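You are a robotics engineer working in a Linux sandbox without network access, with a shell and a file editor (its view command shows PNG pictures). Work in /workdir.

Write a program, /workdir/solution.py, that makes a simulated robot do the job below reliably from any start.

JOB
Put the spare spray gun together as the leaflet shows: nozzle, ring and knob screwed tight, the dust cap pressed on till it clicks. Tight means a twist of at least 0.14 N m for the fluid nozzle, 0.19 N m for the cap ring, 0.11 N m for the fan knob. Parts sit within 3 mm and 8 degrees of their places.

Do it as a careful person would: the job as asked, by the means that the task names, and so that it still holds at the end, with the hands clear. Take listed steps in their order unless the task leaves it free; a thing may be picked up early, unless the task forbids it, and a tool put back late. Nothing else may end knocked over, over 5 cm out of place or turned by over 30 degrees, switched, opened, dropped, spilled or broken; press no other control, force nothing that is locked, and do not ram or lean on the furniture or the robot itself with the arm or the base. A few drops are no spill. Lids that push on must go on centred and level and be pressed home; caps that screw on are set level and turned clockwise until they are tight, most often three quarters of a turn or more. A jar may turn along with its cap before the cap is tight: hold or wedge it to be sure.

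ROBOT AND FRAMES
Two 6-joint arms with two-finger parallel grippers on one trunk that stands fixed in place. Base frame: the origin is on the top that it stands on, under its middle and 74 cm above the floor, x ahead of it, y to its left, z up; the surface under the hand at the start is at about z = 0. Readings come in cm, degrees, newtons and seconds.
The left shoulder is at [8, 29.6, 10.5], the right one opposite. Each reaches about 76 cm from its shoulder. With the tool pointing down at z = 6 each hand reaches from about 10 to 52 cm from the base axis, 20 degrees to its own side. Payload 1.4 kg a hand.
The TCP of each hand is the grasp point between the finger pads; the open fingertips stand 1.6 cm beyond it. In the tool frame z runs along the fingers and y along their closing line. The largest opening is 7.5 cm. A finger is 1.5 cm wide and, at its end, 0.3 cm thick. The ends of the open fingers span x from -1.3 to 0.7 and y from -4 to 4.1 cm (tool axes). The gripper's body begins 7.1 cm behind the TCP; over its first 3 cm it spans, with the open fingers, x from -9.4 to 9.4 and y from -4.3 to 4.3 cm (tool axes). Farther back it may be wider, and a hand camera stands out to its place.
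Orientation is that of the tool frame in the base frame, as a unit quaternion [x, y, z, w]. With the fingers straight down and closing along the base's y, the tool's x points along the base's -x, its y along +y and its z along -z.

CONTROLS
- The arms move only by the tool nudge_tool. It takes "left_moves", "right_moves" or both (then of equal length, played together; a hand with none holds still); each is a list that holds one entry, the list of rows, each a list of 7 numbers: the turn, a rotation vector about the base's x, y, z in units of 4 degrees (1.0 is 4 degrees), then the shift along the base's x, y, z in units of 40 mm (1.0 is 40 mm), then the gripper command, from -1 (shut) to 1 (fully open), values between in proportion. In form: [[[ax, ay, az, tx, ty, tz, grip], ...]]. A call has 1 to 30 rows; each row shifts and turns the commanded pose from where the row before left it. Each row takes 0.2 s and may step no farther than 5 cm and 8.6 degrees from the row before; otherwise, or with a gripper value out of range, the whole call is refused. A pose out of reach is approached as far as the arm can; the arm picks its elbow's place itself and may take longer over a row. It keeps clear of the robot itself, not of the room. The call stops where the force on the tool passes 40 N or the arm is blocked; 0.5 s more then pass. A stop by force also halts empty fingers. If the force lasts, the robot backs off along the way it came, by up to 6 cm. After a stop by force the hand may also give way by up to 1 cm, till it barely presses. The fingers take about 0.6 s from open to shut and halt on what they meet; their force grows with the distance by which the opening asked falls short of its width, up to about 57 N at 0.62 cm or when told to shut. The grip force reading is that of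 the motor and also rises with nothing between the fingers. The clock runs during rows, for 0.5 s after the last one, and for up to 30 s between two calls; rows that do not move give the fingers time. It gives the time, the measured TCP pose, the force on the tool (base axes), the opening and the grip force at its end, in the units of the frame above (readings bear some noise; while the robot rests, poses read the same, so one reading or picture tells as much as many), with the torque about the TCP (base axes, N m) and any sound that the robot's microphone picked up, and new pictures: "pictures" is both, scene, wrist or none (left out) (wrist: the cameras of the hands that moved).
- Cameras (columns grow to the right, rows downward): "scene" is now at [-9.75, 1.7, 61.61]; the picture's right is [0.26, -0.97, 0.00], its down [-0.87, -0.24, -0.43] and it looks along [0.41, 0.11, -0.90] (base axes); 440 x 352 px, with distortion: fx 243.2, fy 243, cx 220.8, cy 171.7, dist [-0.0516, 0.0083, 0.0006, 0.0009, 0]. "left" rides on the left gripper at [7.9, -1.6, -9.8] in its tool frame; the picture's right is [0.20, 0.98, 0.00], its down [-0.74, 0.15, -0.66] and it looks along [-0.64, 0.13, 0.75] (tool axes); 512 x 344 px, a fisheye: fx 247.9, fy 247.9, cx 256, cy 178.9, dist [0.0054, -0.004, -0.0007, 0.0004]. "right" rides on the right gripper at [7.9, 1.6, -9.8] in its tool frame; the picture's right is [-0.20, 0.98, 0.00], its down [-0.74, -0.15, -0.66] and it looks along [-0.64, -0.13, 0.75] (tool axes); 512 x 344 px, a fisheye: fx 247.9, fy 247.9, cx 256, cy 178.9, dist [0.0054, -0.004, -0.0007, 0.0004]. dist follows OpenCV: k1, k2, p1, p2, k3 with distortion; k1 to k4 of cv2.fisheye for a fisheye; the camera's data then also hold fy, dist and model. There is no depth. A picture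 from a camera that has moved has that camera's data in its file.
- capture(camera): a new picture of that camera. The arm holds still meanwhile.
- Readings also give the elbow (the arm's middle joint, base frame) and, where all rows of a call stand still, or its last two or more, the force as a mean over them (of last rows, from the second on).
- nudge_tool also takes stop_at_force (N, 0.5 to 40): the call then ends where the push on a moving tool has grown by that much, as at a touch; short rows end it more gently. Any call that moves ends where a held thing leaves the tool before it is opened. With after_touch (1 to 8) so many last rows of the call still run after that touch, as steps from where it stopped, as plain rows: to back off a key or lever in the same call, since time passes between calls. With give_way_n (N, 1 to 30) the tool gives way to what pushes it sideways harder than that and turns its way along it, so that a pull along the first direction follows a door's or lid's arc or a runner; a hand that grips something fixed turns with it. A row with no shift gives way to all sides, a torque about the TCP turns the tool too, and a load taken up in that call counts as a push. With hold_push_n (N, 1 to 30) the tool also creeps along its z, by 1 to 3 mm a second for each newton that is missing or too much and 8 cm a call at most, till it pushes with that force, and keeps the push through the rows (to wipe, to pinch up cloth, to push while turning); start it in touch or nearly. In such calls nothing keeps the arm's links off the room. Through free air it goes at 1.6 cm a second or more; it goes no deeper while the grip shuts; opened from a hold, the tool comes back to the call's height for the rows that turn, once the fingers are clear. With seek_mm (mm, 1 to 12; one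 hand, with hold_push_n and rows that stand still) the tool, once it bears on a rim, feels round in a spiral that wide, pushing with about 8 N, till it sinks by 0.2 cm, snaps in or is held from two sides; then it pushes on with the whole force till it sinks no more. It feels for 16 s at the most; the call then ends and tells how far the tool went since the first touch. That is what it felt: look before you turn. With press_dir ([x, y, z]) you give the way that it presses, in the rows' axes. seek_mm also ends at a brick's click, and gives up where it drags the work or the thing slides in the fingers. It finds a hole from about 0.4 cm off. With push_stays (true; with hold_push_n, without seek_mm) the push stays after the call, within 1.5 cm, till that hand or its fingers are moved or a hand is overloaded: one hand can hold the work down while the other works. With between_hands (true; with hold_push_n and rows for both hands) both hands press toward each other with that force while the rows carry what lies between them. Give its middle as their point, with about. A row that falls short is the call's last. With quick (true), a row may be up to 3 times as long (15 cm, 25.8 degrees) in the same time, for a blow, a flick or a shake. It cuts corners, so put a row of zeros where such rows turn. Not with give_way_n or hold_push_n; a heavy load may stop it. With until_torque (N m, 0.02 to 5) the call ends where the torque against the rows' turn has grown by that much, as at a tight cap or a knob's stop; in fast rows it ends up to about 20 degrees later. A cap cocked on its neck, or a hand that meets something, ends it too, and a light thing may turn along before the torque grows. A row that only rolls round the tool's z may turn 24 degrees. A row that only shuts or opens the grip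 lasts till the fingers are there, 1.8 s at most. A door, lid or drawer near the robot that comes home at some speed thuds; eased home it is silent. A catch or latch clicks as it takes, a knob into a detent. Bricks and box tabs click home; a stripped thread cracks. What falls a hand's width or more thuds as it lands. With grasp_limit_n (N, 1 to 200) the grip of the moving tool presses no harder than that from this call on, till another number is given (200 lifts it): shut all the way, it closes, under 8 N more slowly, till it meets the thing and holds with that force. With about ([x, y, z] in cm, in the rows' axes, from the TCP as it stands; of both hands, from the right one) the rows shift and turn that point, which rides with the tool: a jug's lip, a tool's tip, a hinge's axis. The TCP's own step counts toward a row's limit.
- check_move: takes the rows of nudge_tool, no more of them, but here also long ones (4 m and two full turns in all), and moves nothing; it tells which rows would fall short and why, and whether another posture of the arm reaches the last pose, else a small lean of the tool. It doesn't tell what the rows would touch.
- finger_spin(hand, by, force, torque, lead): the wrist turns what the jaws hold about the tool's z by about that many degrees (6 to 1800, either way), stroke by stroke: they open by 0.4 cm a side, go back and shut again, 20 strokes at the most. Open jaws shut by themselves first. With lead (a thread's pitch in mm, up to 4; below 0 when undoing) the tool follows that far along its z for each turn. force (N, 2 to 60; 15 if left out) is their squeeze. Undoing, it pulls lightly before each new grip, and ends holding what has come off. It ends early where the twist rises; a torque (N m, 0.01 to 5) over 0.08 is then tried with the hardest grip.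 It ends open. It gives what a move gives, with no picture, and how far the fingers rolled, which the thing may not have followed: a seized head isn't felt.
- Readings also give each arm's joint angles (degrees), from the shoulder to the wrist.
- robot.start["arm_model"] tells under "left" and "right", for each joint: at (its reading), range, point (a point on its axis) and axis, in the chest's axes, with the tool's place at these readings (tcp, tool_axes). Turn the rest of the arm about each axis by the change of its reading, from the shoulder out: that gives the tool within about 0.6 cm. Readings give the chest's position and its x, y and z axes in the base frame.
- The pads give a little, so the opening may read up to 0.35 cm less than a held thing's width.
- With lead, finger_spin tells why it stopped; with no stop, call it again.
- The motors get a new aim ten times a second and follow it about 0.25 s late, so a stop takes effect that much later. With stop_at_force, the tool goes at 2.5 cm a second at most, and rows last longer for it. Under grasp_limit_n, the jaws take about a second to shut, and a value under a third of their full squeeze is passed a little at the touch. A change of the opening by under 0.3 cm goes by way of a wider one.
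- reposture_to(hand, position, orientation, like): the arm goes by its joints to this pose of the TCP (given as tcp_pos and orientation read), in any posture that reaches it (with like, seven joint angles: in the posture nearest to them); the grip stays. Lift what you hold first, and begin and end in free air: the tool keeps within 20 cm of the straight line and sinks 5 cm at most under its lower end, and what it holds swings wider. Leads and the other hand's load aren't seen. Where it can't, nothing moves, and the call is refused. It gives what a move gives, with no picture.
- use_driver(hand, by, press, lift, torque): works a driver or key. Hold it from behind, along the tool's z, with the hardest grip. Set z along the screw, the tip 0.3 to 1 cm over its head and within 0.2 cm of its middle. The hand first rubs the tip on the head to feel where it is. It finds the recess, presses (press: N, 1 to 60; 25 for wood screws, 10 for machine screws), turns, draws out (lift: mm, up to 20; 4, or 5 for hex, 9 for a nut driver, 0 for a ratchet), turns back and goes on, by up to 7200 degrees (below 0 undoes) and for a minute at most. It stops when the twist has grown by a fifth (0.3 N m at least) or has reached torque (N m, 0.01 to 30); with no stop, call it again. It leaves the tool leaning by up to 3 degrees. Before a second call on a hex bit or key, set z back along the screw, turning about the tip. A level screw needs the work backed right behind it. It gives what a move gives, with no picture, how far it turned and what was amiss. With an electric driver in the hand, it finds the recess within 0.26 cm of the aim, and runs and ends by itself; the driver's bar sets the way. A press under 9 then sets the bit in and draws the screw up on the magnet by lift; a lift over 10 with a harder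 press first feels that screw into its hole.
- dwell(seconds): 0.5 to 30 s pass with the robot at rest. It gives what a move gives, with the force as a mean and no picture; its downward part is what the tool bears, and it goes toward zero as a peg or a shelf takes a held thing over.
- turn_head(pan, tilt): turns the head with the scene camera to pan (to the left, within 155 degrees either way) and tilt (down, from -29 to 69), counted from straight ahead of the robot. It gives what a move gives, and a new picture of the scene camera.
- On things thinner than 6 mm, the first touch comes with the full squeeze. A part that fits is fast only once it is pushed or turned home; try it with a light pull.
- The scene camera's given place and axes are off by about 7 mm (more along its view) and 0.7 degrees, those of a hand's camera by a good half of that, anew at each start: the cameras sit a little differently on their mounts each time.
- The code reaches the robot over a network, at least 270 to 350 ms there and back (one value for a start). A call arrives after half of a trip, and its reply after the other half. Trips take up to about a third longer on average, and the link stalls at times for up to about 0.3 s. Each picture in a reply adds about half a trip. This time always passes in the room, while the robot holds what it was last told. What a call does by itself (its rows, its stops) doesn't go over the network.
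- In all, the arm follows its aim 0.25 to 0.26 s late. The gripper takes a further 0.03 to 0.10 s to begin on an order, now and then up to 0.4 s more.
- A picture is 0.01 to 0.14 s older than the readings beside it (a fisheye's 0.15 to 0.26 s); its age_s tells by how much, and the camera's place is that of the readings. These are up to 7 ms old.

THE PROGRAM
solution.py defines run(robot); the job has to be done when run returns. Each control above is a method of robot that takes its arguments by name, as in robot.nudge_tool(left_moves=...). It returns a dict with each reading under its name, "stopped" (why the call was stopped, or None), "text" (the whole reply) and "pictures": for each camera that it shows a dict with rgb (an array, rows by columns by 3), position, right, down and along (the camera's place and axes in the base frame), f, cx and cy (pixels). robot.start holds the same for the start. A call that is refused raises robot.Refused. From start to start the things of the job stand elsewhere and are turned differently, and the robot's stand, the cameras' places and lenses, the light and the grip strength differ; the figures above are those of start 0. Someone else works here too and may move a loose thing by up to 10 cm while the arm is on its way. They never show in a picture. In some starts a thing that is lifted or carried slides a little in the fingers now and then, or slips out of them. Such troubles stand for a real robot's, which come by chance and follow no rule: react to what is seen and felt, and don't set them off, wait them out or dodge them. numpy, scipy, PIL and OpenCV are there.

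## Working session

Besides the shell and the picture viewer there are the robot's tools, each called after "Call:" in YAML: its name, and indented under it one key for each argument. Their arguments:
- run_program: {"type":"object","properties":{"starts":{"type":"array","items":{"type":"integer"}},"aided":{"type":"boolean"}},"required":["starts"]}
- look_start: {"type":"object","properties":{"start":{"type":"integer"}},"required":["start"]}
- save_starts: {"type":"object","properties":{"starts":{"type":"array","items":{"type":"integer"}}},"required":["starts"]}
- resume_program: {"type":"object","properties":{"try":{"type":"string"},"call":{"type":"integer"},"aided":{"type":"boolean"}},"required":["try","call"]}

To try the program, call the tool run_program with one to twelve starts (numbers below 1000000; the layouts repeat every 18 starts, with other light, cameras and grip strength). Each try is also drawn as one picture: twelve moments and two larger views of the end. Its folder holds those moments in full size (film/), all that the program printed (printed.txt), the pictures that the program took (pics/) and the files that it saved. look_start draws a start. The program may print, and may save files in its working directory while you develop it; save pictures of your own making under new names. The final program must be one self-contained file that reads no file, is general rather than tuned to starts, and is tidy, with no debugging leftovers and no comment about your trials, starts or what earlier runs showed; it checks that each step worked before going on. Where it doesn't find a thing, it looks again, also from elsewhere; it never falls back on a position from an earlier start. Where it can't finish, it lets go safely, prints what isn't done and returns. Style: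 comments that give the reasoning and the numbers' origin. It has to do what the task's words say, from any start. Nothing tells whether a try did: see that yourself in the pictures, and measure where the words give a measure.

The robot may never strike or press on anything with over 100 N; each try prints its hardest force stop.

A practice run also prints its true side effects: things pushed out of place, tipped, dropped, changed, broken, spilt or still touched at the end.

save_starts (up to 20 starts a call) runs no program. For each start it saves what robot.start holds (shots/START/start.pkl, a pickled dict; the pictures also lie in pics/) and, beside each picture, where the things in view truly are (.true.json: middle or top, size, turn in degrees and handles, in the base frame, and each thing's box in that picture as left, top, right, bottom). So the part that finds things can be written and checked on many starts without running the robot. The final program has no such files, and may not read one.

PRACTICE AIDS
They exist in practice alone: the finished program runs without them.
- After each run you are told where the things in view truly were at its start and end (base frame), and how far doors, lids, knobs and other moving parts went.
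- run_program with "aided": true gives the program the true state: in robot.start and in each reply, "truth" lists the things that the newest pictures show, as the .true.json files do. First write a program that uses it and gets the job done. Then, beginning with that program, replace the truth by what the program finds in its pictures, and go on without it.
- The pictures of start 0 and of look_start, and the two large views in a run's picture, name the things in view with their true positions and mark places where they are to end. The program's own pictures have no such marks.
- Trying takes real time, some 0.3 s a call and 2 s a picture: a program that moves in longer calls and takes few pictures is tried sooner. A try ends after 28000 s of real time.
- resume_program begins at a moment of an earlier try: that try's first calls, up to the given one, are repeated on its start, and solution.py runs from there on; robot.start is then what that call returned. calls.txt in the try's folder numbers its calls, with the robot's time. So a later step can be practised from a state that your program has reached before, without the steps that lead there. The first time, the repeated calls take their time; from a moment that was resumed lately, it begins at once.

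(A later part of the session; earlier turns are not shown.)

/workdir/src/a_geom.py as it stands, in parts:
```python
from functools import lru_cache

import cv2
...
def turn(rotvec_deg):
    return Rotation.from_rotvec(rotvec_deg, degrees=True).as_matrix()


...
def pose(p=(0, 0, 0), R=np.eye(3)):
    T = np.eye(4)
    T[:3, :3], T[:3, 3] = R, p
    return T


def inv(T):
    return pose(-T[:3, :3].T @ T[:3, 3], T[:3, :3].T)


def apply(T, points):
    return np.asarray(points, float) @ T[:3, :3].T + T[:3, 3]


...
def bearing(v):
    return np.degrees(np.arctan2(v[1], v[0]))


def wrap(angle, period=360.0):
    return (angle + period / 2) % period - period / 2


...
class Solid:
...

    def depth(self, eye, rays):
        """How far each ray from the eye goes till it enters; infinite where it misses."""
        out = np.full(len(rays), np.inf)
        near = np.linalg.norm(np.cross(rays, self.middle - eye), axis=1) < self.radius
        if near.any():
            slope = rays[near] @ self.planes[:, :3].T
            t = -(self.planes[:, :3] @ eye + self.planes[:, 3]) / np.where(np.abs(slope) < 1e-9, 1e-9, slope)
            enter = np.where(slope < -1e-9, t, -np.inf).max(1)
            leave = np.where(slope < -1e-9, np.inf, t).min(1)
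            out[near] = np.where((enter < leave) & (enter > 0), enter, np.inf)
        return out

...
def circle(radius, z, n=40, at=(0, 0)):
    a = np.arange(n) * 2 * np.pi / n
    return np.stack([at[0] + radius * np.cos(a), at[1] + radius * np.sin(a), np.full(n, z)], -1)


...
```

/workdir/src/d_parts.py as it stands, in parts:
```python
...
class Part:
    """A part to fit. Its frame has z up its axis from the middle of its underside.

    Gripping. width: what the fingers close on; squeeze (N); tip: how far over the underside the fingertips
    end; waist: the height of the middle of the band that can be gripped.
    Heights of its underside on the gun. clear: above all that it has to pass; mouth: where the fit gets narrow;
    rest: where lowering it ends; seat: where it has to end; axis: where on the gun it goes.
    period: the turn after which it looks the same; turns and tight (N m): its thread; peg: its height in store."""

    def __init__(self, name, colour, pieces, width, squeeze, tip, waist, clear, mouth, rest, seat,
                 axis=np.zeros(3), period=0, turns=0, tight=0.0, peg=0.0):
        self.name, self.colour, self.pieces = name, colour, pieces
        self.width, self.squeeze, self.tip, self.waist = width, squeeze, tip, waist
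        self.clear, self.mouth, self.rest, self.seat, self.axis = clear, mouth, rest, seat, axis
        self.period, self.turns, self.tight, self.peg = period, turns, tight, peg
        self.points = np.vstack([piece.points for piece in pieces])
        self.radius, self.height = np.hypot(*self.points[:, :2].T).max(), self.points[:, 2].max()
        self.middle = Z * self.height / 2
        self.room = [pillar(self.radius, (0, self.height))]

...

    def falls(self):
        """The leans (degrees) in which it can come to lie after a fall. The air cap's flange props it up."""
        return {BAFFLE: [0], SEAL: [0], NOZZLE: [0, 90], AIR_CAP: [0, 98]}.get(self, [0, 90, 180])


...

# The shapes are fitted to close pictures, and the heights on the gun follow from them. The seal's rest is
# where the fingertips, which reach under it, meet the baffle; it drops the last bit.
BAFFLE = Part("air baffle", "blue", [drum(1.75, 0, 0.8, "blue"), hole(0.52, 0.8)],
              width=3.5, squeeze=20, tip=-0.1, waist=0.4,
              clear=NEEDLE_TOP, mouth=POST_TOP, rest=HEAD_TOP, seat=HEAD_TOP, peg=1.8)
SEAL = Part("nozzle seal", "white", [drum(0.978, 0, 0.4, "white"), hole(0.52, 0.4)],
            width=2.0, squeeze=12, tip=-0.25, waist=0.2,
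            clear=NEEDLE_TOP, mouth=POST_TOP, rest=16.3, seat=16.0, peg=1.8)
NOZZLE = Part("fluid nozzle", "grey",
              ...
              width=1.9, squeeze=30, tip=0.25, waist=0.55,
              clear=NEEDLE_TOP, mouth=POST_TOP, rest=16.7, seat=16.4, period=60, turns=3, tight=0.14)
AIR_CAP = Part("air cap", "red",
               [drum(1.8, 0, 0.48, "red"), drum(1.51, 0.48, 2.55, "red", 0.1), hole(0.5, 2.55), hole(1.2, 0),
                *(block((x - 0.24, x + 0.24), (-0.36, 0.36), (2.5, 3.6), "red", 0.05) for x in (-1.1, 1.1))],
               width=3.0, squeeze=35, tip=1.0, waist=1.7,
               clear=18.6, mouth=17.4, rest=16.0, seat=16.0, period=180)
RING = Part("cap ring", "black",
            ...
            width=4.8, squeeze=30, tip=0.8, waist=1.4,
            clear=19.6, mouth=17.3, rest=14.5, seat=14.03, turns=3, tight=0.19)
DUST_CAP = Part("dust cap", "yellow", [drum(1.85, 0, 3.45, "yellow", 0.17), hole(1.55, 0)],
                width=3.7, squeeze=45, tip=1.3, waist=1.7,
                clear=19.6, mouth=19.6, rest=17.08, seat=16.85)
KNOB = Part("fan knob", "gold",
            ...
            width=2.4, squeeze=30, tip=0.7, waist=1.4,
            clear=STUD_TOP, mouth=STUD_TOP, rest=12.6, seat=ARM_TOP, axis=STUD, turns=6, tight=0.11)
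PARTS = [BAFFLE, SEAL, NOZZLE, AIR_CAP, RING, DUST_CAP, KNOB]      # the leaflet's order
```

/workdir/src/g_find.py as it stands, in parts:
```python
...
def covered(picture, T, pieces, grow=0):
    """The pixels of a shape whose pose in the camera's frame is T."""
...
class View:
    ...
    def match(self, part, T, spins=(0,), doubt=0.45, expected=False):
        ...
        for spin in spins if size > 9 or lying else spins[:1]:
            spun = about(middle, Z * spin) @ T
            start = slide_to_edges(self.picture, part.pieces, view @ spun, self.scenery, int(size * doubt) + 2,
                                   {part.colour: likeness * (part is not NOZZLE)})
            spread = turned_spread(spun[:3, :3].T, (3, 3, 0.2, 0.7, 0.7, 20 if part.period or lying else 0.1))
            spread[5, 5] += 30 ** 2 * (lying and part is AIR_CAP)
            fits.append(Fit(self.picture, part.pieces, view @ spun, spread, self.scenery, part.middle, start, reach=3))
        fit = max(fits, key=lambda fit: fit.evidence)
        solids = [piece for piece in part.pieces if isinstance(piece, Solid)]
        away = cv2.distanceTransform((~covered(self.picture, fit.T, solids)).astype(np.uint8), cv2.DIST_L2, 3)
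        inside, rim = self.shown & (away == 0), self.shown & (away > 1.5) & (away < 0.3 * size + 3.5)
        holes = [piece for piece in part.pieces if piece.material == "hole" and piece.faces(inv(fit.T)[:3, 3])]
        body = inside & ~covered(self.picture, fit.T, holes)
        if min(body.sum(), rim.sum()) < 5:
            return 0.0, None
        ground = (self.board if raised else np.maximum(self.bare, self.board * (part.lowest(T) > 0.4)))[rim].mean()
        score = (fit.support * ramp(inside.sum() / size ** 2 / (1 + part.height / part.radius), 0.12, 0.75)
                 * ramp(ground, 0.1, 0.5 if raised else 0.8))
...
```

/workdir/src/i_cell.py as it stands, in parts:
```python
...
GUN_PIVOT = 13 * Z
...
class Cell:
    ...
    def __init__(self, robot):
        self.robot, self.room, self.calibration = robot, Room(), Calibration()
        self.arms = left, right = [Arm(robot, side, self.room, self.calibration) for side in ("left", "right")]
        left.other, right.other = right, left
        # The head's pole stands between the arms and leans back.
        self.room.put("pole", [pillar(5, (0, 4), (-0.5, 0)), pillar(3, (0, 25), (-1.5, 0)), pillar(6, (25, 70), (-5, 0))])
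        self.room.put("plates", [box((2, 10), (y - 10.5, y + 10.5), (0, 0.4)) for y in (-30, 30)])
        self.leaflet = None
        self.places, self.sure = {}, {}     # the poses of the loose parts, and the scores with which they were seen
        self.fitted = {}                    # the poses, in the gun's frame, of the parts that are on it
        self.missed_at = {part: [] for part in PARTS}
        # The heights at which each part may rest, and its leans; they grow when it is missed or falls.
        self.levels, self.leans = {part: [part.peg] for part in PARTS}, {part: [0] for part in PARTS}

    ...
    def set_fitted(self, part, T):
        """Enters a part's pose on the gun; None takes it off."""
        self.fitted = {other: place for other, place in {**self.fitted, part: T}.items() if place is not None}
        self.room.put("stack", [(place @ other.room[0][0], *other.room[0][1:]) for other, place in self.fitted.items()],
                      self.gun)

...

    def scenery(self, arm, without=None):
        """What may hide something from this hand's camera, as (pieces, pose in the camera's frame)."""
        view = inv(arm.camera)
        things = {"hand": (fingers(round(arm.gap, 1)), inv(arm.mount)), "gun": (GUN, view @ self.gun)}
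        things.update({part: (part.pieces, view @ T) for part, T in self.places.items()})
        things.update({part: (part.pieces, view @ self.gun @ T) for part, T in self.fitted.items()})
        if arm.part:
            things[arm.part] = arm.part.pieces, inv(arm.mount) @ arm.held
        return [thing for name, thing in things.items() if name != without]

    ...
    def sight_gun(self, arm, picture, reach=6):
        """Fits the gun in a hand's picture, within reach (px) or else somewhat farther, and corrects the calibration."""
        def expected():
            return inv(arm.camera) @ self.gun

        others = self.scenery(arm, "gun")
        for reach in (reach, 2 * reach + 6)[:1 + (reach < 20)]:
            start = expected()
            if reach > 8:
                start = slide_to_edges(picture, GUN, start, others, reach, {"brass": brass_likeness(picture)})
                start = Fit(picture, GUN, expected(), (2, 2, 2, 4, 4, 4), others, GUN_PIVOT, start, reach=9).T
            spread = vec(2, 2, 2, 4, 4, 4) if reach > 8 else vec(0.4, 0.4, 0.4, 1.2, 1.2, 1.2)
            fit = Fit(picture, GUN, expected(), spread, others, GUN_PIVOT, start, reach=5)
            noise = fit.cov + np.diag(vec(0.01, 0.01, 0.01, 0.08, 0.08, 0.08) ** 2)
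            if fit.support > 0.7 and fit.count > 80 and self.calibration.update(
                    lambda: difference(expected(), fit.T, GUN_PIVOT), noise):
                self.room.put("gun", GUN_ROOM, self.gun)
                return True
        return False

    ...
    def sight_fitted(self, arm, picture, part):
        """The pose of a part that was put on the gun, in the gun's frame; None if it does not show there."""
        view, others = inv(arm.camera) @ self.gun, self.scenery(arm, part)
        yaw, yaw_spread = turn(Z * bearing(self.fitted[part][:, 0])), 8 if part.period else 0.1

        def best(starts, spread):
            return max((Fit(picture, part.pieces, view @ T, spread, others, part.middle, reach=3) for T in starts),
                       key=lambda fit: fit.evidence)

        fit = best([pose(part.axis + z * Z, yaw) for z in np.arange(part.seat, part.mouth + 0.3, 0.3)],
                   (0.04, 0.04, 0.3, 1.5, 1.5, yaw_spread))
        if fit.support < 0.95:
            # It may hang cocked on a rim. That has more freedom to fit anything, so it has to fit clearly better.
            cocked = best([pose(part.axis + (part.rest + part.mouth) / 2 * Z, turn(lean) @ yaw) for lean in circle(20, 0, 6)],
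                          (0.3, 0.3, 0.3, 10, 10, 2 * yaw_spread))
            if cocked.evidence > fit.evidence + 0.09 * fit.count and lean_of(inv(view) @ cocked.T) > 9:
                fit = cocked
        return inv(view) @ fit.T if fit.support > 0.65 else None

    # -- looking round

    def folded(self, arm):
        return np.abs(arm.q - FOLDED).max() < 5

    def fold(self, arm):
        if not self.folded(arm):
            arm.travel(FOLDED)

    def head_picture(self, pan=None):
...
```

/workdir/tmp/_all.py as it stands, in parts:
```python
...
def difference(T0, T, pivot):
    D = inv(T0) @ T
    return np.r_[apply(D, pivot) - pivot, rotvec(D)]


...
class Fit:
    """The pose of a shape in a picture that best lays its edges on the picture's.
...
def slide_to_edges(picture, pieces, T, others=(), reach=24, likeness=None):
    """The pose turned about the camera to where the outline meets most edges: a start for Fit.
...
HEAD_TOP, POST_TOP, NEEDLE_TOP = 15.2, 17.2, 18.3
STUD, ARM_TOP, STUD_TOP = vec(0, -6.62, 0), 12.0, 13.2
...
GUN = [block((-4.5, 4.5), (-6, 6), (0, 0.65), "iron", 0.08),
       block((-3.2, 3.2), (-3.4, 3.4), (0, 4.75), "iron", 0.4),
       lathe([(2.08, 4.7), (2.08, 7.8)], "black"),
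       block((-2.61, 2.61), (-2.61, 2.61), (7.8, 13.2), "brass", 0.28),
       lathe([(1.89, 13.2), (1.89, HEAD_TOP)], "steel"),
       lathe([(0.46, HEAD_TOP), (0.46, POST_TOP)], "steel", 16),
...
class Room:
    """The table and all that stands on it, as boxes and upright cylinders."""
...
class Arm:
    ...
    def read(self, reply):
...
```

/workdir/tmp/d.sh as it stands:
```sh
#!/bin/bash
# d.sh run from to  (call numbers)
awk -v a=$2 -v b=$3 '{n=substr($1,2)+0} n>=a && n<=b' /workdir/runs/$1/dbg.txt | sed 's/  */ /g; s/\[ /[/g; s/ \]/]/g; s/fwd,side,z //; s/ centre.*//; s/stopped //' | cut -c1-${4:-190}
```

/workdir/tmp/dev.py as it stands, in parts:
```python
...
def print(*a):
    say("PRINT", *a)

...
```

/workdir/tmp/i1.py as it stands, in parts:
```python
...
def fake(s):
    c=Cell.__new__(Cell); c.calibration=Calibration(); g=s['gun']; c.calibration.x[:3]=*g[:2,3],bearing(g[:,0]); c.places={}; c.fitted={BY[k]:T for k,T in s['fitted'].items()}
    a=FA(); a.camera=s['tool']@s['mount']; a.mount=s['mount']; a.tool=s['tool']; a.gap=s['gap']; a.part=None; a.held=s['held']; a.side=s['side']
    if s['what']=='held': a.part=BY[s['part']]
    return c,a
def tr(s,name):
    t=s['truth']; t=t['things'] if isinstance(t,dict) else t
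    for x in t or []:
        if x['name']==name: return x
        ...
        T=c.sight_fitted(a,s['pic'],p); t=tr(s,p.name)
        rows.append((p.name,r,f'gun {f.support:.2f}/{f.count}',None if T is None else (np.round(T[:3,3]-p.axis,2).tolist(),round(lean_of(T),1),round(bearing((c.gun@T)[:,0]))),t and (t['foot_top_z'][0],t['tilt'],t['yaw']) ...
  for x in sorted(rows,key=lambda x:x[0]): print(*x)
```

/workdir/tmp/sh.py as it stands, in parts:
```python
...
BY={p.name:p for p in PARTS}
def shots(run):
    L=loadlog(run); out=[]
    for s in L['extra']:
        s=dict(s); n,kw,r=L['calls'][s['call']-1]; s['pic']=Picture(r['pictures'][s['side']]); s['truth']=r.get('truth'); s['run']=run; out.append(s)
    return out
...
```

```bash
cd /workdir && cp -r src tmp/src_v2 && python - <<'EOF'
import re
def sub(path, old, new, count=1):
    s=open(path).read()
    assert s.count(old)>=1, (path, old)
    if count==1: assert s.count(old)==1, (path, old, s.count(old))
    open(path,'w').write(s.replace(old,new))
sub('src/a_geom.py','from functools import lru_cache\n','from copy import copy\nfrom functools import lru_cache\n')
sub('src/a_geom.py','''    def depth(self, eye, rays):''','''    def placed(self, T):
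        twin = copy(self)
        twin.points, twin.middle, twin.planes = apply(T, self.points), apply(T, self.middle), self.planes @ inv(T)
        return twin

    def depth(self, eye, rays):''')

p='src/d_parts.py'
sub(p,'''    rest: where lowering it ends; seat: where it has to end; axis: where on the gun it goes.''',
'''    past: under every rim that can catch it; rest: where its own weight takes it; seat: where it has to end.
    axis: where on the gun it goes.''')
sub(p,'clear, mouth, rest, seat,\n','clear, mouth, past, rest, seat,\n')
sub(p,'''        self.clear, self.mouth, self.rest, self.seat, self.axis = clear, mouth, rest, seat, axis
        self.period, self.turns, self.tight, self.peg = period, turns, tight, peg
''','''        self.clear, self.mouth, self.past, self.rest, self.seat = clear, mouth, past, rest, seat
        self.axis, self.period, self.turns, self.tight, self.peg = axis, period, turns, tight, peg
        self.solids = [piece for piece in pieces if isinstance(piece, Solid)]
''')
sub(p,'''    def falls(self):''','''    def upright(self, z, yaw=0.0):
        """The pose, in the gun's frame, in which it stands level at a height over its place."""
        return pose(self.axis + z * Z, turn(Z * yaw))

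    def falls(self):''')
sub(p,'''# The shapes are fitted to close pictures, and the heights on the gun follow from them. The seal's rest is
# where the fingertips, which reach under it, meet the baffle; it drops the last bit.''',
'''# The shapes are fitted to close pictures, and the heights on the gun follow from them. The fingertips reach
# under the two washers and meet the gun first, so these slide down the last bit of the post by themselves.''')
sub(p,'mouth=POST_TOP, rest=HEAD_TOP','mouth=POST_TOP, past=16.4, rest=HEAD_TOP')
sub(p,'mouth=POST_TOP, rest=16.3, seat=16.0','mouth=POST_TOP, past=16.85, rest=16.0, seat=16.0')
sub(p,'mouth=POST_TOP, rest=16.7, seat=16.4','mouth=POST_TOP, past=16.97, rest=16.7, seat=16.4')
sub(p,'squeeze=35, tip=1.0, waist=1.7','squeeze=35, tip=1.2, waist=1.8')
sub(p,'mouth=17.4, rest=16.0','mouth=17.4, past=16.3, rest=16.0')
sub(p,'mouth=17.3, rest=14.5','mouth=17.3, past=14.85, rest=14.5')
sub(p,'mouth=19.6, rest=17.08, seat=16.85','mouth=19.6, past=18.0, rest=17.06, seat=16.92')
sub(p,'mouth=STUD_TOP, rest=12.6','mouth=STUD_TOP, past=12.9, rest=12.6')

sub('src/g_find.py','''        solids = [piece for piece in part.pieces if isinstance(piece, Solid)]
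        away = cv2.distanceTransform((~covered(self.picture, fit.T, solids))''','''        away = cv2.distanceTransform((~covered(self.picture, fit.T, part.solids))''')

p='src/i_cell.py'
sub(p,'''        self.missed_at = {part''','''        self.done = []                      # those of them that are finished
        self.missed_at = {part''')
sub(p,'def scenery(self, arm, without=None):','def scenery(self, arm, *without):')
sub(p,'if name != without]','if name not in without]')
sub(p,'''        """Fits the gun in a hand's picture, within reach (px) or else somewhat farther, and corrects the calibration."""
        def expected():
            return inv(arm.camera) @ self.gun

        others = self.scenery(arm, "gun")
''','''        """Fits the gun in a hand's picture, within reach (px) or else somewhat farther, and corrects the calibration.

        The finished parts count as pieces of it: from over its top, they may be all that shows."""
        def expected():
            return inv(arm.camera) @ self.gun

        gun = GUN + [solid.placed(self.fitted[part]) for part in self.done for solid in part.solids]
        others = self.scenery(arm, "gun", *self.done)
''')
sub(p,'slide_to_edges(picture, GUN, start, others','slide_to_edges(picture, gun, start, others')
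sub(p,'Fit(picture, GUN, expected()','Fit(picture, gun, expected()',2)
sub(p,'''    # -- looking round
''','''    def sight_horns(self, arm, picture):
        """The air cap turns at a touch, even under the ring, so its bearing is kept up to date while it shows."""
        if AIR_CAP in self.done and DUST_CAP not in self.fitted:
            view, T = inv(arm.camera) @ self.gun, self.fitted[AIR_CAP]
            fit = Fit(picture, AIR_CAP.pieces, view @ T, (0.04, 0.04, 0.05, 0.5, 0.5, 3), self.scenery(arm, AIR_CAP),
                      AIR_CAP.middle, reach=3)
            if fit.support > 0.7:
                self.set_fitted(AIR_CAP, AIR_CAP.upright(T[2, 3], bearing((inv(view) @ fit.T)[:, 0])))

    # -- looking round
''')
sub(p,'''        yaw, yaw_spread = turn(Z * bearing(self.fitted[part][:, 0])), 8 if part.period else 0.1''','''        yaw, yaw_spread = bearing(self.fitted[part][:, 0]), 8 if part.period else 0.1''')
sub(p,'best([pose(part.axis + z * Z, yaw) for z','best([part.upright(z, yaw) for z')
sub(p,'''            cocked = best([pose(part.axis + (part.rest + part.mouth) / 2 * Z, turn(lean) @ yaw) for lean in circle(20, 0, 6)],
''','''            level = part.upright((part.rest + part.mouth) / 2, yaw)
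            cocked = best([level @ pose(R=turn(lean)) for lean in circle(20, 0, 6)],
''')
EOF
cat > tmp/j3.py <<'EOF'
from sh import *
from i1 import fake,tr
for run in sys.argv[1:]:
  for s in shots(run):
    if 'air cap' not in s['fitted'] or s['what']=='table' or s['tool'][2,3]<11 or s['part']=='air cap': continue
    c,a=fake(s); p=BY[s['part']]; c.room=Room(); c.done=PARTS[:PARTS.index(p)]
    for q in c.done: c.fitted[q]=q.upright(c.fitted[q][2,3],bearing(c.fitted[q][:,0]))
    gun = GUN + [solid.placed(c.fitted[part]) for part in c.done for solid in part.solids]
    E=inv(a.camera)@c.gun
    f=Fit(s['pic'],gun,E,(0.4,0.4,0.4,1.2,1.2,1.2),c.scenery(a,'gun',*c.done),GUN_PIVOT,reach=5)
    d=difference(E,f.T,19*Z)
    a.camera=c.gun@inv(f.T)
    t=tr(s,'air cap'); out=[]
    if DUST_CAP not in c.fitted:
      for y0 in (84,90,96):
        c.fitted[AIR_CAP]=AIR_CAP.upright(16.02,y0); c.sight_horns(a,s['pic']); out.append(round(bearing(c.fitted[AIR_CAP][:,0])))
    print(run[4:],s['call'],s['part'],f'{f.support:.2f}/{f.count}',d.round(2),out,t and round(wrap(t['yaw']-bearing(c.gun[:,0])-90,180)+90),'heading',round(bearing((inv(c.gun)@s['tool'])[:,1])-90))
EOF
cd tmp; head -12 v.py; python j3.py 012_start14 012_start3 012_start8
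```

```text
import sys,json,pickle,glob,os
sys.path.insert(0,'/workdir/tmp')
from crop import crop,sheet
_src=''.join(open(f).read() for f in sorted(glob.glob('/workdir/src/[a-y]_*.py')))
exec(compile(_src,'/workdir/tmp/_all.py','exec'))
open('/workdir/tmp/_all.py','w').write(_src)
np.set_printoptions(precision=2,suppress=True,linewidth=170)
def load(path):
    path=path.replace('.png','')
    d=json.load(open(path+'.json')); d['rgb']=cv2.imread(path+'.png')[...,::-1].copy()
    p=Picture(d); p.name=path; return p
def start(s): return pickle.load(open(f'/workdir/shots/{s}/start.pkl','rb'))
start14 214 cap ring 0.95/251 [ 0.06  0.04 -0.07 -0.09  0.2   0.46] [87, 90, 94] 92 heading 11
start14 216 cap ring 0.93/255 [ 0.02  0.01 -0.02 -0.05  0.08  0.27] [84, 90, 96] 92 heading 12
start14 218 cap ring 0.93/319 [ 0.04 -0.   -0.01  0.    0.29  0.1 ] [84, 90, 96] 92 heading 11
start14 228 cap ring 0.95/142 [0.   0.   0.02 0.09 0.09 0.62] [89, 91, 92] 92 heading -77
start14 268 cap ring 0.93/234 [ 0.04  0.   -0.02 -0.    0.26  0.17] [88, 91, 94] 92 heading 6
start14 284 dust cap 0.97/131 [-0.01  0.14  0.02 -0.19  0.23  0.25] [91, 92, 92] 92 heading 66
start14 286 dust cap 0.93/188 [ 0.07  0.11  0.06 -0.17  0.29 -0.07] [84, 91, 94] 92 heading 66
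start14 304 dust cap 0.92/135 [ 0.    0.15 -0.02 -0.52 -0.24  0.5 ] [95, 96, 97] 98 heading 66
start14 306 dust cap 0.94/187 [ 0.02  0.11  0.09 -0.22  0.19 -0.2 ] [86, 89, 98] 98 heading 66
start14 324 dust cap 0.98/96 [ 0.01  0.13  0.03 -0.21  0.38 -0.05] [] 98 heading 66
start14 340 dust cap 0.98/176 [ 0.05 -0.02 -0.    0.12  0.25 -0.14] [] 98 heading -38
start14 352 fan knob 0.92/448 [-0.03  0.    0.05  0.01 -0.13 -0.16] [] 98 heading -59
start14 354 fan knob 0.94/536 [-0.02  0.02  0.03 -0.1  -0.09 -0.05] [] 98 heading -59
start14 362 fan knob 0.98/317 [-0.04  0.03  0.01 -0.    0.33  0.11] [] 98 heading -128
start14 445 fan knob 0.92/287 [-0.01 -0.01  0.01  0.01 -0.03  0.15] [] 98 heading -251
start3 195 cap ring 0.89/259 [ 0.02  0.01 -0.03 -0.05  0.09  0.2 ] [86, 90, 94] 92 heading 28
start3 197 cap ring 0.94/289 [-0.   -0.02  0.    0.06 -0.    0.01] [84, 90, 96] 92 heading 28
start3 200 cap ring 0.93/343 [ 0.01 -0.01  0.01  0.06  0.12  0.  ] [84, 90, 96] 92 heading 28
start3 211 cap ring 0.96/157 [ 0.01 -0.   -0.02 -0.03  0.1   0.14] [90, 92, 93] 93 heading -61
start3 255 cap ring 0.90/177 [-0.04 -0.01  0.04 -0.23 -0.03  0.02] [88, 92, 95] 93 heading 32
start3 270 dust cap 0.96/254 [ 0.03 -0.01 -0.04 -0.03  0.07 -0.04] [89, 92, 94] 93 heading -12
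start3 272 dust cap 0.96/297 [ 0.01 -0.02 -0.    0.09  0.03 -0.07] [84, 90, 96] 93 heading -12
start3 284 dust cap 0.96/259 [ 0.01  0.02 -0.   -0.05  0.06 -0.03] [] 93 heading -12
start3 299 dust cap 0.95/181 [ 0.02  0.01  0.01 -0.04  0.13 -0.09] [] 93 heading -11
start3 313 fan knob 0.95/352 [-0.09  0.02  0.09 -0.09 -0.84 -0.47] [] 93 heading -54
start3 315 fan knob 0.95/421 [-0.16  0.    0.05 -0.06 -0.49  0.1 ] [] 93 heading -53
start3 323 fan knob 0.98/279 [-0.12 -0.03  0.03 -0.11 -0.26 -0.08] [] 93 heading -104
start3 487 fan knob 0.99/280 [-0.11 -0.05  0.04 -0.03 -0.26 -0.26] [] 93 heading -65
start8 191 cap ring 0.93/179 [-0.14  0.07  0.04  0.41  0.17  0.09] [88, 89, 91] 87 heading -249
start8 193 cap ring 0.92/179 [-0.05  0.06  0.01 -0.64 -0.53  0.22] [84, 90, 96] 87 heading -250
start8 198 cap ring 0.91/195 [-0.03  0.08 -0.01 -0.76 -0.27  0.08] [84, 90, 96] 87 heading -249
start8 209 cap ring 0.95/160 [ 0.04 -0.03  0.03  0.18  0.64  0.39] [86, 89, 93] 87 heading 20
start8 247 cap ring 0.90/270 [-0.01 -0.05  0.02  0.3   0.01  0.1 ] [86, 88, 92] 86 heading -1
start8 260 dust cap 0.89/190 [ 0.12  0.12 -0.02 -0.25  0.41 -0.37] [87, 88, 89] 86 heading 61
start8 262 dust cap 0.93/210 [ 0.06  0.08 -0.04 -0.31  0.29  0.04] [85, 89, 97] 86 heading 61
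start8 272 dust cap 0.93/131 [ 0.08  0.08 -0.08 -0.1   0.2   0.12] [] 85 heading 60
start8 286 dust cap 0.93/143 [ 0.03  0.09 -0.04 -0.01  0.26  0.11] [] 85 heading 61
start8 301 fan knob 0.91/268 [-0.05  0.   -0.    0.01 -0.1   0.27] [] 85 heading -245
start8 303 fan knob 0.92/247 [-0.01 -0.    0.01 -0.06 -0.03  0.06] [] 85 heading -245
start8 312 fan knob 0.91/372 [ 0.03  0.02  0.   -0.09  0.14 -0.19] [] 85 heading 40
start8 386 fan knob 0.92/307 [ 0.03  0.05 -0.03 -0.15  0.13  0.06] [] 85 heading 71
```

```bash
cd /workdir && tmp/d.sh 012_start8 138 166 200; tmp/d.sh 012_start3 40 80 170; tmp/d.sh 012_start17 13 45 170
```

```text
[138 308s] sits fluid nozzle [0. 0.01 17.55] foot 16.45 lean 1 yaw 169 TRUE [25.5, 4.0, 17.5] foot 16.4 yaw 168.0 tilt 0
[138 308s] PRINT the fluid nozzle is on
[138 308s] plan air cap 0.78 left heading -117 pitch 30 [37.26 6.69 1.73] foot -0.07 lean 0 yaw 168
[138 308s] take air cap
[140 314s] look 1.00 [37.12 6.92 1.72] foot -0.08 lean 0 yaw 171 TRUE [38.1, 6.9, 1.8] foot 0.0 yaw 170.0 tilt 0
[142 316s] look 1.00 [37.03 6.84 1.77] foot -0.03 lean 0 yaw 173 TRUE [38.1, 6.9, 1.8] foot 0.0 yaw 170.0 tilt 0
[144 318s] look 1.00 [37.02 6.83 1.77] foot -0.03 lean 0 yaw 173 TRUE [38.1, 6.9, 1.8] foot 0.0 yaw 170.0 tilt 0
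[148 325s] shut 2.88 35 F [-3.1 1.6 0.4]
[151 329s] load True change [-0.02 -0.02 0.04 0.35 -0.23 -0.17] 2.88 TRUE [38.2, 6.9, 5.8] foot 3.9 yaw 169.0 tilt 1
[153 336s] load True change [-0.01 0.01 0. -0.4 -0.06 0.81] [-0.3 0.05 20.62] lean [0.77 0.11] yaw -88 F [1.4 -2.3 1.9] gap 2.88 TRUE [25.2, 4.2, 22.4] foot 20.6 yaw -93.0 tilt 1
[155 338s] load True change [-0.01 -0.01 0.01 -0.32 -0. -0.32] [-0.15 0.01 19.] lean [0.82 -0.01] yaw -89 F [2.2 -1.2 1.2] gap 2.88 TRUE [25.3, 4.1, 20.8] foot 19.0 yaw -93.0 tilt 0
[158 342s] load True change [0. 0.02 -0.01 0.1 -0.02 -0.59] [0.01 -0.01 17.79] lean [0.06 0.03] yaw -89 F [1.7 -2.3 2.1] gap 2.88 TRUE [25.4, 4.0, 19.6] foot 17.8 yaw -93.0 tilt 0
[158 342s] sink [0.01 -0.01 17.79] lean [0.06 0.03] yaw -89 F [1.7 -2.3 2.1] gap 2.88
[159 344s] sink [-0.03 0.01 17.1] lean [-0.43 -0.02] yaw -88 F [1.7 -2.4 2.6] gap 2.88
[160 346s] sink [0.09 0.05 16.4] lean [-0.27 -0.11] yaw -89 F [1.3 -3.6 2.4] gap 2.88
[161 348s] sink [0.08 0.01 15.99] lean [-0.77 0.29] yaw -88 F [2.3 -2.2 4.1] gap 2.88
[165 352s] sits air cap [0.02 -0.01 17.82] foot 16.02 lean 0 yaw -91 TRUE [25.5, 4.0, 17.8] foot 16.0 yaw -92.0 tilt 1
[165 352s] PRINT the air cap is on
[165 352s] plan cap ring 0.55 right heading 7 pitch 35 [33.13 -15.92 1.35] foot -0.06 lean 0 yaw -0
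[41 77s] sits air baffle [-0.01 -0. 15.61] foot 15.21 lean 0 yaw -117 TRUE [29.3, -14.5, 15.6] foot 15.2 yaw -101.0 tilt 0
[41 77s] PRINT the air baffle is on
[41 77s] plan nozzle seal 0.99 right heading 63 pitch 25 [18.62 -5.35 1.95] foot 1.75 lean 0 yaw -0
[41 77s] take nozzle seal
[43 84s] look 0.98 [18.54 -5.27 2.09] foot 1.89 lean 0 yaw 0 TRUE [17.8, -5.6, 2.0] foot 1.8 yaw -29.0 tilt 0
[45 86s] look 1.00 [18.49 -5.29 2.15] foot 1.95 lean 0 yaw -0 TRUE [17.8, -5.6, 2.0] foot 1.8 yaw -29.0 tilt 0
[47 88s] look 0.79 [18.57 -5.29 2.12] foot 1.92 lean 0 yaw -0 TRUE [17.8, -5.6, 2.0] foot 1.8 yaw -29.0 tilt 0
[48 92s] shut 1.88 12 F [-0.1 0.7 0.9]
[51 95s] load True change [0.01 -0. -0. -0.12 0.06 0.] 1.88 TRUE [18.1, -5.6, 6.7] foot 6.5 yaw -29.0 tilt 0
[53 100s] load True change [0.02 0.01 -0.01 0.01 0. 0.] [0.03 0.18 20.32] lean [-0.19 -0.35] yaw -75 F [-2.1 -0.5 -2.] gap 1.88 TRUE [29.2, -14.3, 20.5] foot 20.2 yaw -59
[55 102s] load True change [0.01 0. -0. -0.02 0.02 0.] [0.03 -0.31 18.69] lean [0.19 0.31] yaw -75 F [2.3 1.8 1.1] gap 1.88 TRUE [29.5, -14.7, 18.9] foot 18.7 yaw -59.0 t
[58 106s] load True change [-0.01 -0.02 0.01 0.41 -0.23 -0.] [-0.11 -0.08 17.55] lean [-0.15 -0.04] yaw -75 F [1.1 0. 1.2] gap 1.88 TRUE [29.3, -14.6, 17.7] foot 17.5 yaw
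[59 108s] sink [0.04 -0.03 17.48] lean [-0.68 -0.39] yaw -76 F [1.8 -0.1 1.3] gap 1.88
[60 110s] sink [0.03 0.03 17.18] lean [-0.65 0.17] yaw -75 F [1.2 1.5 4.] gap 1.88
[61 111s] sink [-0.01 -0.06 16.55] lean [-0.19 0.13] yaw -75 F [1.5 0.6 2.5] gap 1.88
[62 113s] sink [0. -0.05 16.52] lean [-0.79 0.19] yaw -75 F [1.4 1.3 4.] gap 1.88
[63 117s] sink [0.03 -0.05 16.5] lean [-0.83 0.59] yaw -75 F [2.4 0.2 4.7] gap 1.88
[64 121s] sink [0.04 -0.11 16.51] lean [-0.97 0.34] yaw -75 F [0.5 0.7 4.3] gap 1.88
[65 124s] sink [0.03 -0.1 16.5] lean [-0.94 0.56] yaw -75 F [2.6 -0.2 4.8] gap 1.88
[66 128s] sink [0.04 -0. 16.51] lean [-1.15 0.12] yaw -75 F [1.9 0.1 4.4] gap 1.88
[67 132s] sink [0.03 -0.12 16.51] lean [-1.18 0.5] yaw -75 F [2.9 0.1 4.5] gap 1.88
[67 132s] PRINT the nozzle seal caught 0.2 cm over its place
[71 138s] load True change [0.02 0.02 -0.01 -0.17 0.1 0.] [0.07 0.1 20.28] lean [0.06 -0.12] yaw -75 F [-0.2 -0.3 -1.5] gap 1.88 TRUE [29.3, -14.4, 20.4] foot 20.2 yaw -5
[73 140s] load True change [0.02 0.02 -0.01 -0.03 0.02 0.] [-0.13 -0.11 18.68] lean [0.25 0.15] yaw -75 F [1.5 1.8 2.9] gap 1.88 TRUE [29.2, -14.7, 18.9] foot 18.6 yaw -5
[76 143s] load True change [-0.01 -0.01 0.01 0.17 -0.09 0.] [-0.04 0.07 17.58] lean [0.17 -0.11] yaw -75 F [1.6 1.3 1.9] gap 1.88 TRUE [29.2, -14.5, 17.7] foot 17.5 yaw -
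[77 145s] sink [0. 0.04 17.61] lean [-0.15 0.12] yaw -74 F [2.8 1.8 3.8] gap 1.88
[78 147s] sink [0.01 -0.01 16.8] lean [-0.25 0.07] yaw -75 F [1.5 0.6 1.2] gap 1.88
[79 149s] sink [0.05 0.04 16.49] lean [-0.85 -0.12] yaw -75 F [0.9 0.7 3.6] gap 1.88
[80 151s] sink [0.08 -0.01 16.48] lean [-0.81 0.08] yaw -75 F [0.8 0.8 3.6] gap 1.88
[13 33s] calibrated right gun [36.78 -21.57 45.07] {'affle': ([15.0, -7.0], 0.89), ' seal': ([17.0, -13.0], 0.87), 'ozzle': ([48.0, -14.0], 0.87), ' ring': ([44.0, -35.0]
[13 33s] plan air baffle 0.98 right heading 65 pitch 25 [14.54 -6.88 2.18] foot 1.78 lean 0 yaw -0
[13 33s] take air baffle
[15 41s] look 1.00 [14.47 -6.47 2.42] foot 2.02 lean 0 yaw -0 TRUE [14.4, -6.9, 2.2] foot 1.8 yaw -69.0 tilt 0
[17 43s] look 1.00 [14.52 -6.51 2.41] foot 2.01 lean 0 yaw -0 TRUE [14.4, -6.9, 2.2] foot 1.8 yaw -69.0 tilt 0
[19 45s] look 0.90 [14.6 -6.5 2.41] foot 2.01 lean 0 yaw 0 TRUE [14.4, -6.9, 2.2] foot 1.8 yaw -69.0 tilt 0
[20 49s] shut 3.34 20 F [-0.6 0. 0.4]
[23 52s] load True change [-0. -0.01 0.01 0.04 0.31 -0.] 3.34 TRUE [14.5, -6.9, 6.9] foot 6.4 yaw -69.0 tilt 3
[25 58s] gun True [-0.11 -0.15 -0.03 -0.08 0.11 -0.26]
[25 58s] load True change [-0. -0.01 0.01 0.04 0.28 0.] [0.11 0.09 20.38] lean [0.04 -0.18] yaw -95 F [-2.5 0.2 -2.1] gap 3.34 TRUE [36.5, -21.4, 20.7] foot 20.2 yaw -119
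[27 60s] load True change [0.01 0.01 -0.01 0.13 0.24 0.01] [-0.07 -0.12 18.64] lean [0.2 -0.35] yaw -95 F [2.1 1.6 2.3] gap 3.34 TRUE [36.4, -21.7, 18.9] foot 18.4 yaw -1
[30 64s] load True change [0. 0.01 -0.01 0.14 0.17 0.01] [-0. -0.07 17.6] lean [0.13 -0.31] yaw -94 F [2.7 0.3 2.] gap 3.34 TRUE [36.4, -21.6, 17.9] foot 17.4 yaw -119.0 
[33 68s] sink [0.06 0. 17.57] lean [0.02 -0.13] yaw -94 F [3.1 1.3 2.2] gap 3.34
[34 70s] sink [-0.09 0.08 17.29] lean [-0.84 -0.13] yaw -95 F [2.7 0.3 3.7] gap 3.34
[35 72s] sink [-0.04 -0.1 16.83] lean [-0.6 0.27] yaw -95 F [1.7 1.3 2.] gap 3.34
[36 74s] sink [-0.02 -0.1 16.34] lean [-0.43 0.28] yaw -94 F [1.6 0.1 1.7] gap 3.34
[37 76s] sink [-0.02 -0.08 15.79] lean [-0.26 0.11] yaw -95 F [2.1 0.2 0.7] gap 3.34
[38 78s] sink [-0.02 -0.09 15.71] lean [-0.98 0.2] yaw -95 F [1.2 -0.1 4.6] gap 3.34
[39 81s] sink [0.01 0.01 15.69] lean [-1.42 -0.06] yaw -94 F [2. -0.6 5.] gap 3.34
[40 85s] sink [0.01 -0.07 15.7] lean [-1.44 0.19] yaw -95 F [1. -1.3 4.2] gap 3.34
[41 89s] sink [0.03 -0.11 15.71] lean [-1.25 0.26] yaw -95 F [1.7 -1.2 4.7] gap 3.34
[42 92s] sink [0.04 -0.04 15.7] lean [-1.38 0.14] yaw -94 F [2.2 -0.6 4.7] gap 3.34
[43 96s] sink [0.03 -0.06 15.7] lean [-1.4 0.2] yaw -94 F [-0.1 -1.4 4.1] gap 3.34
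[43 96s] PRINT the air baffle caught 0.5 cm over its place
```

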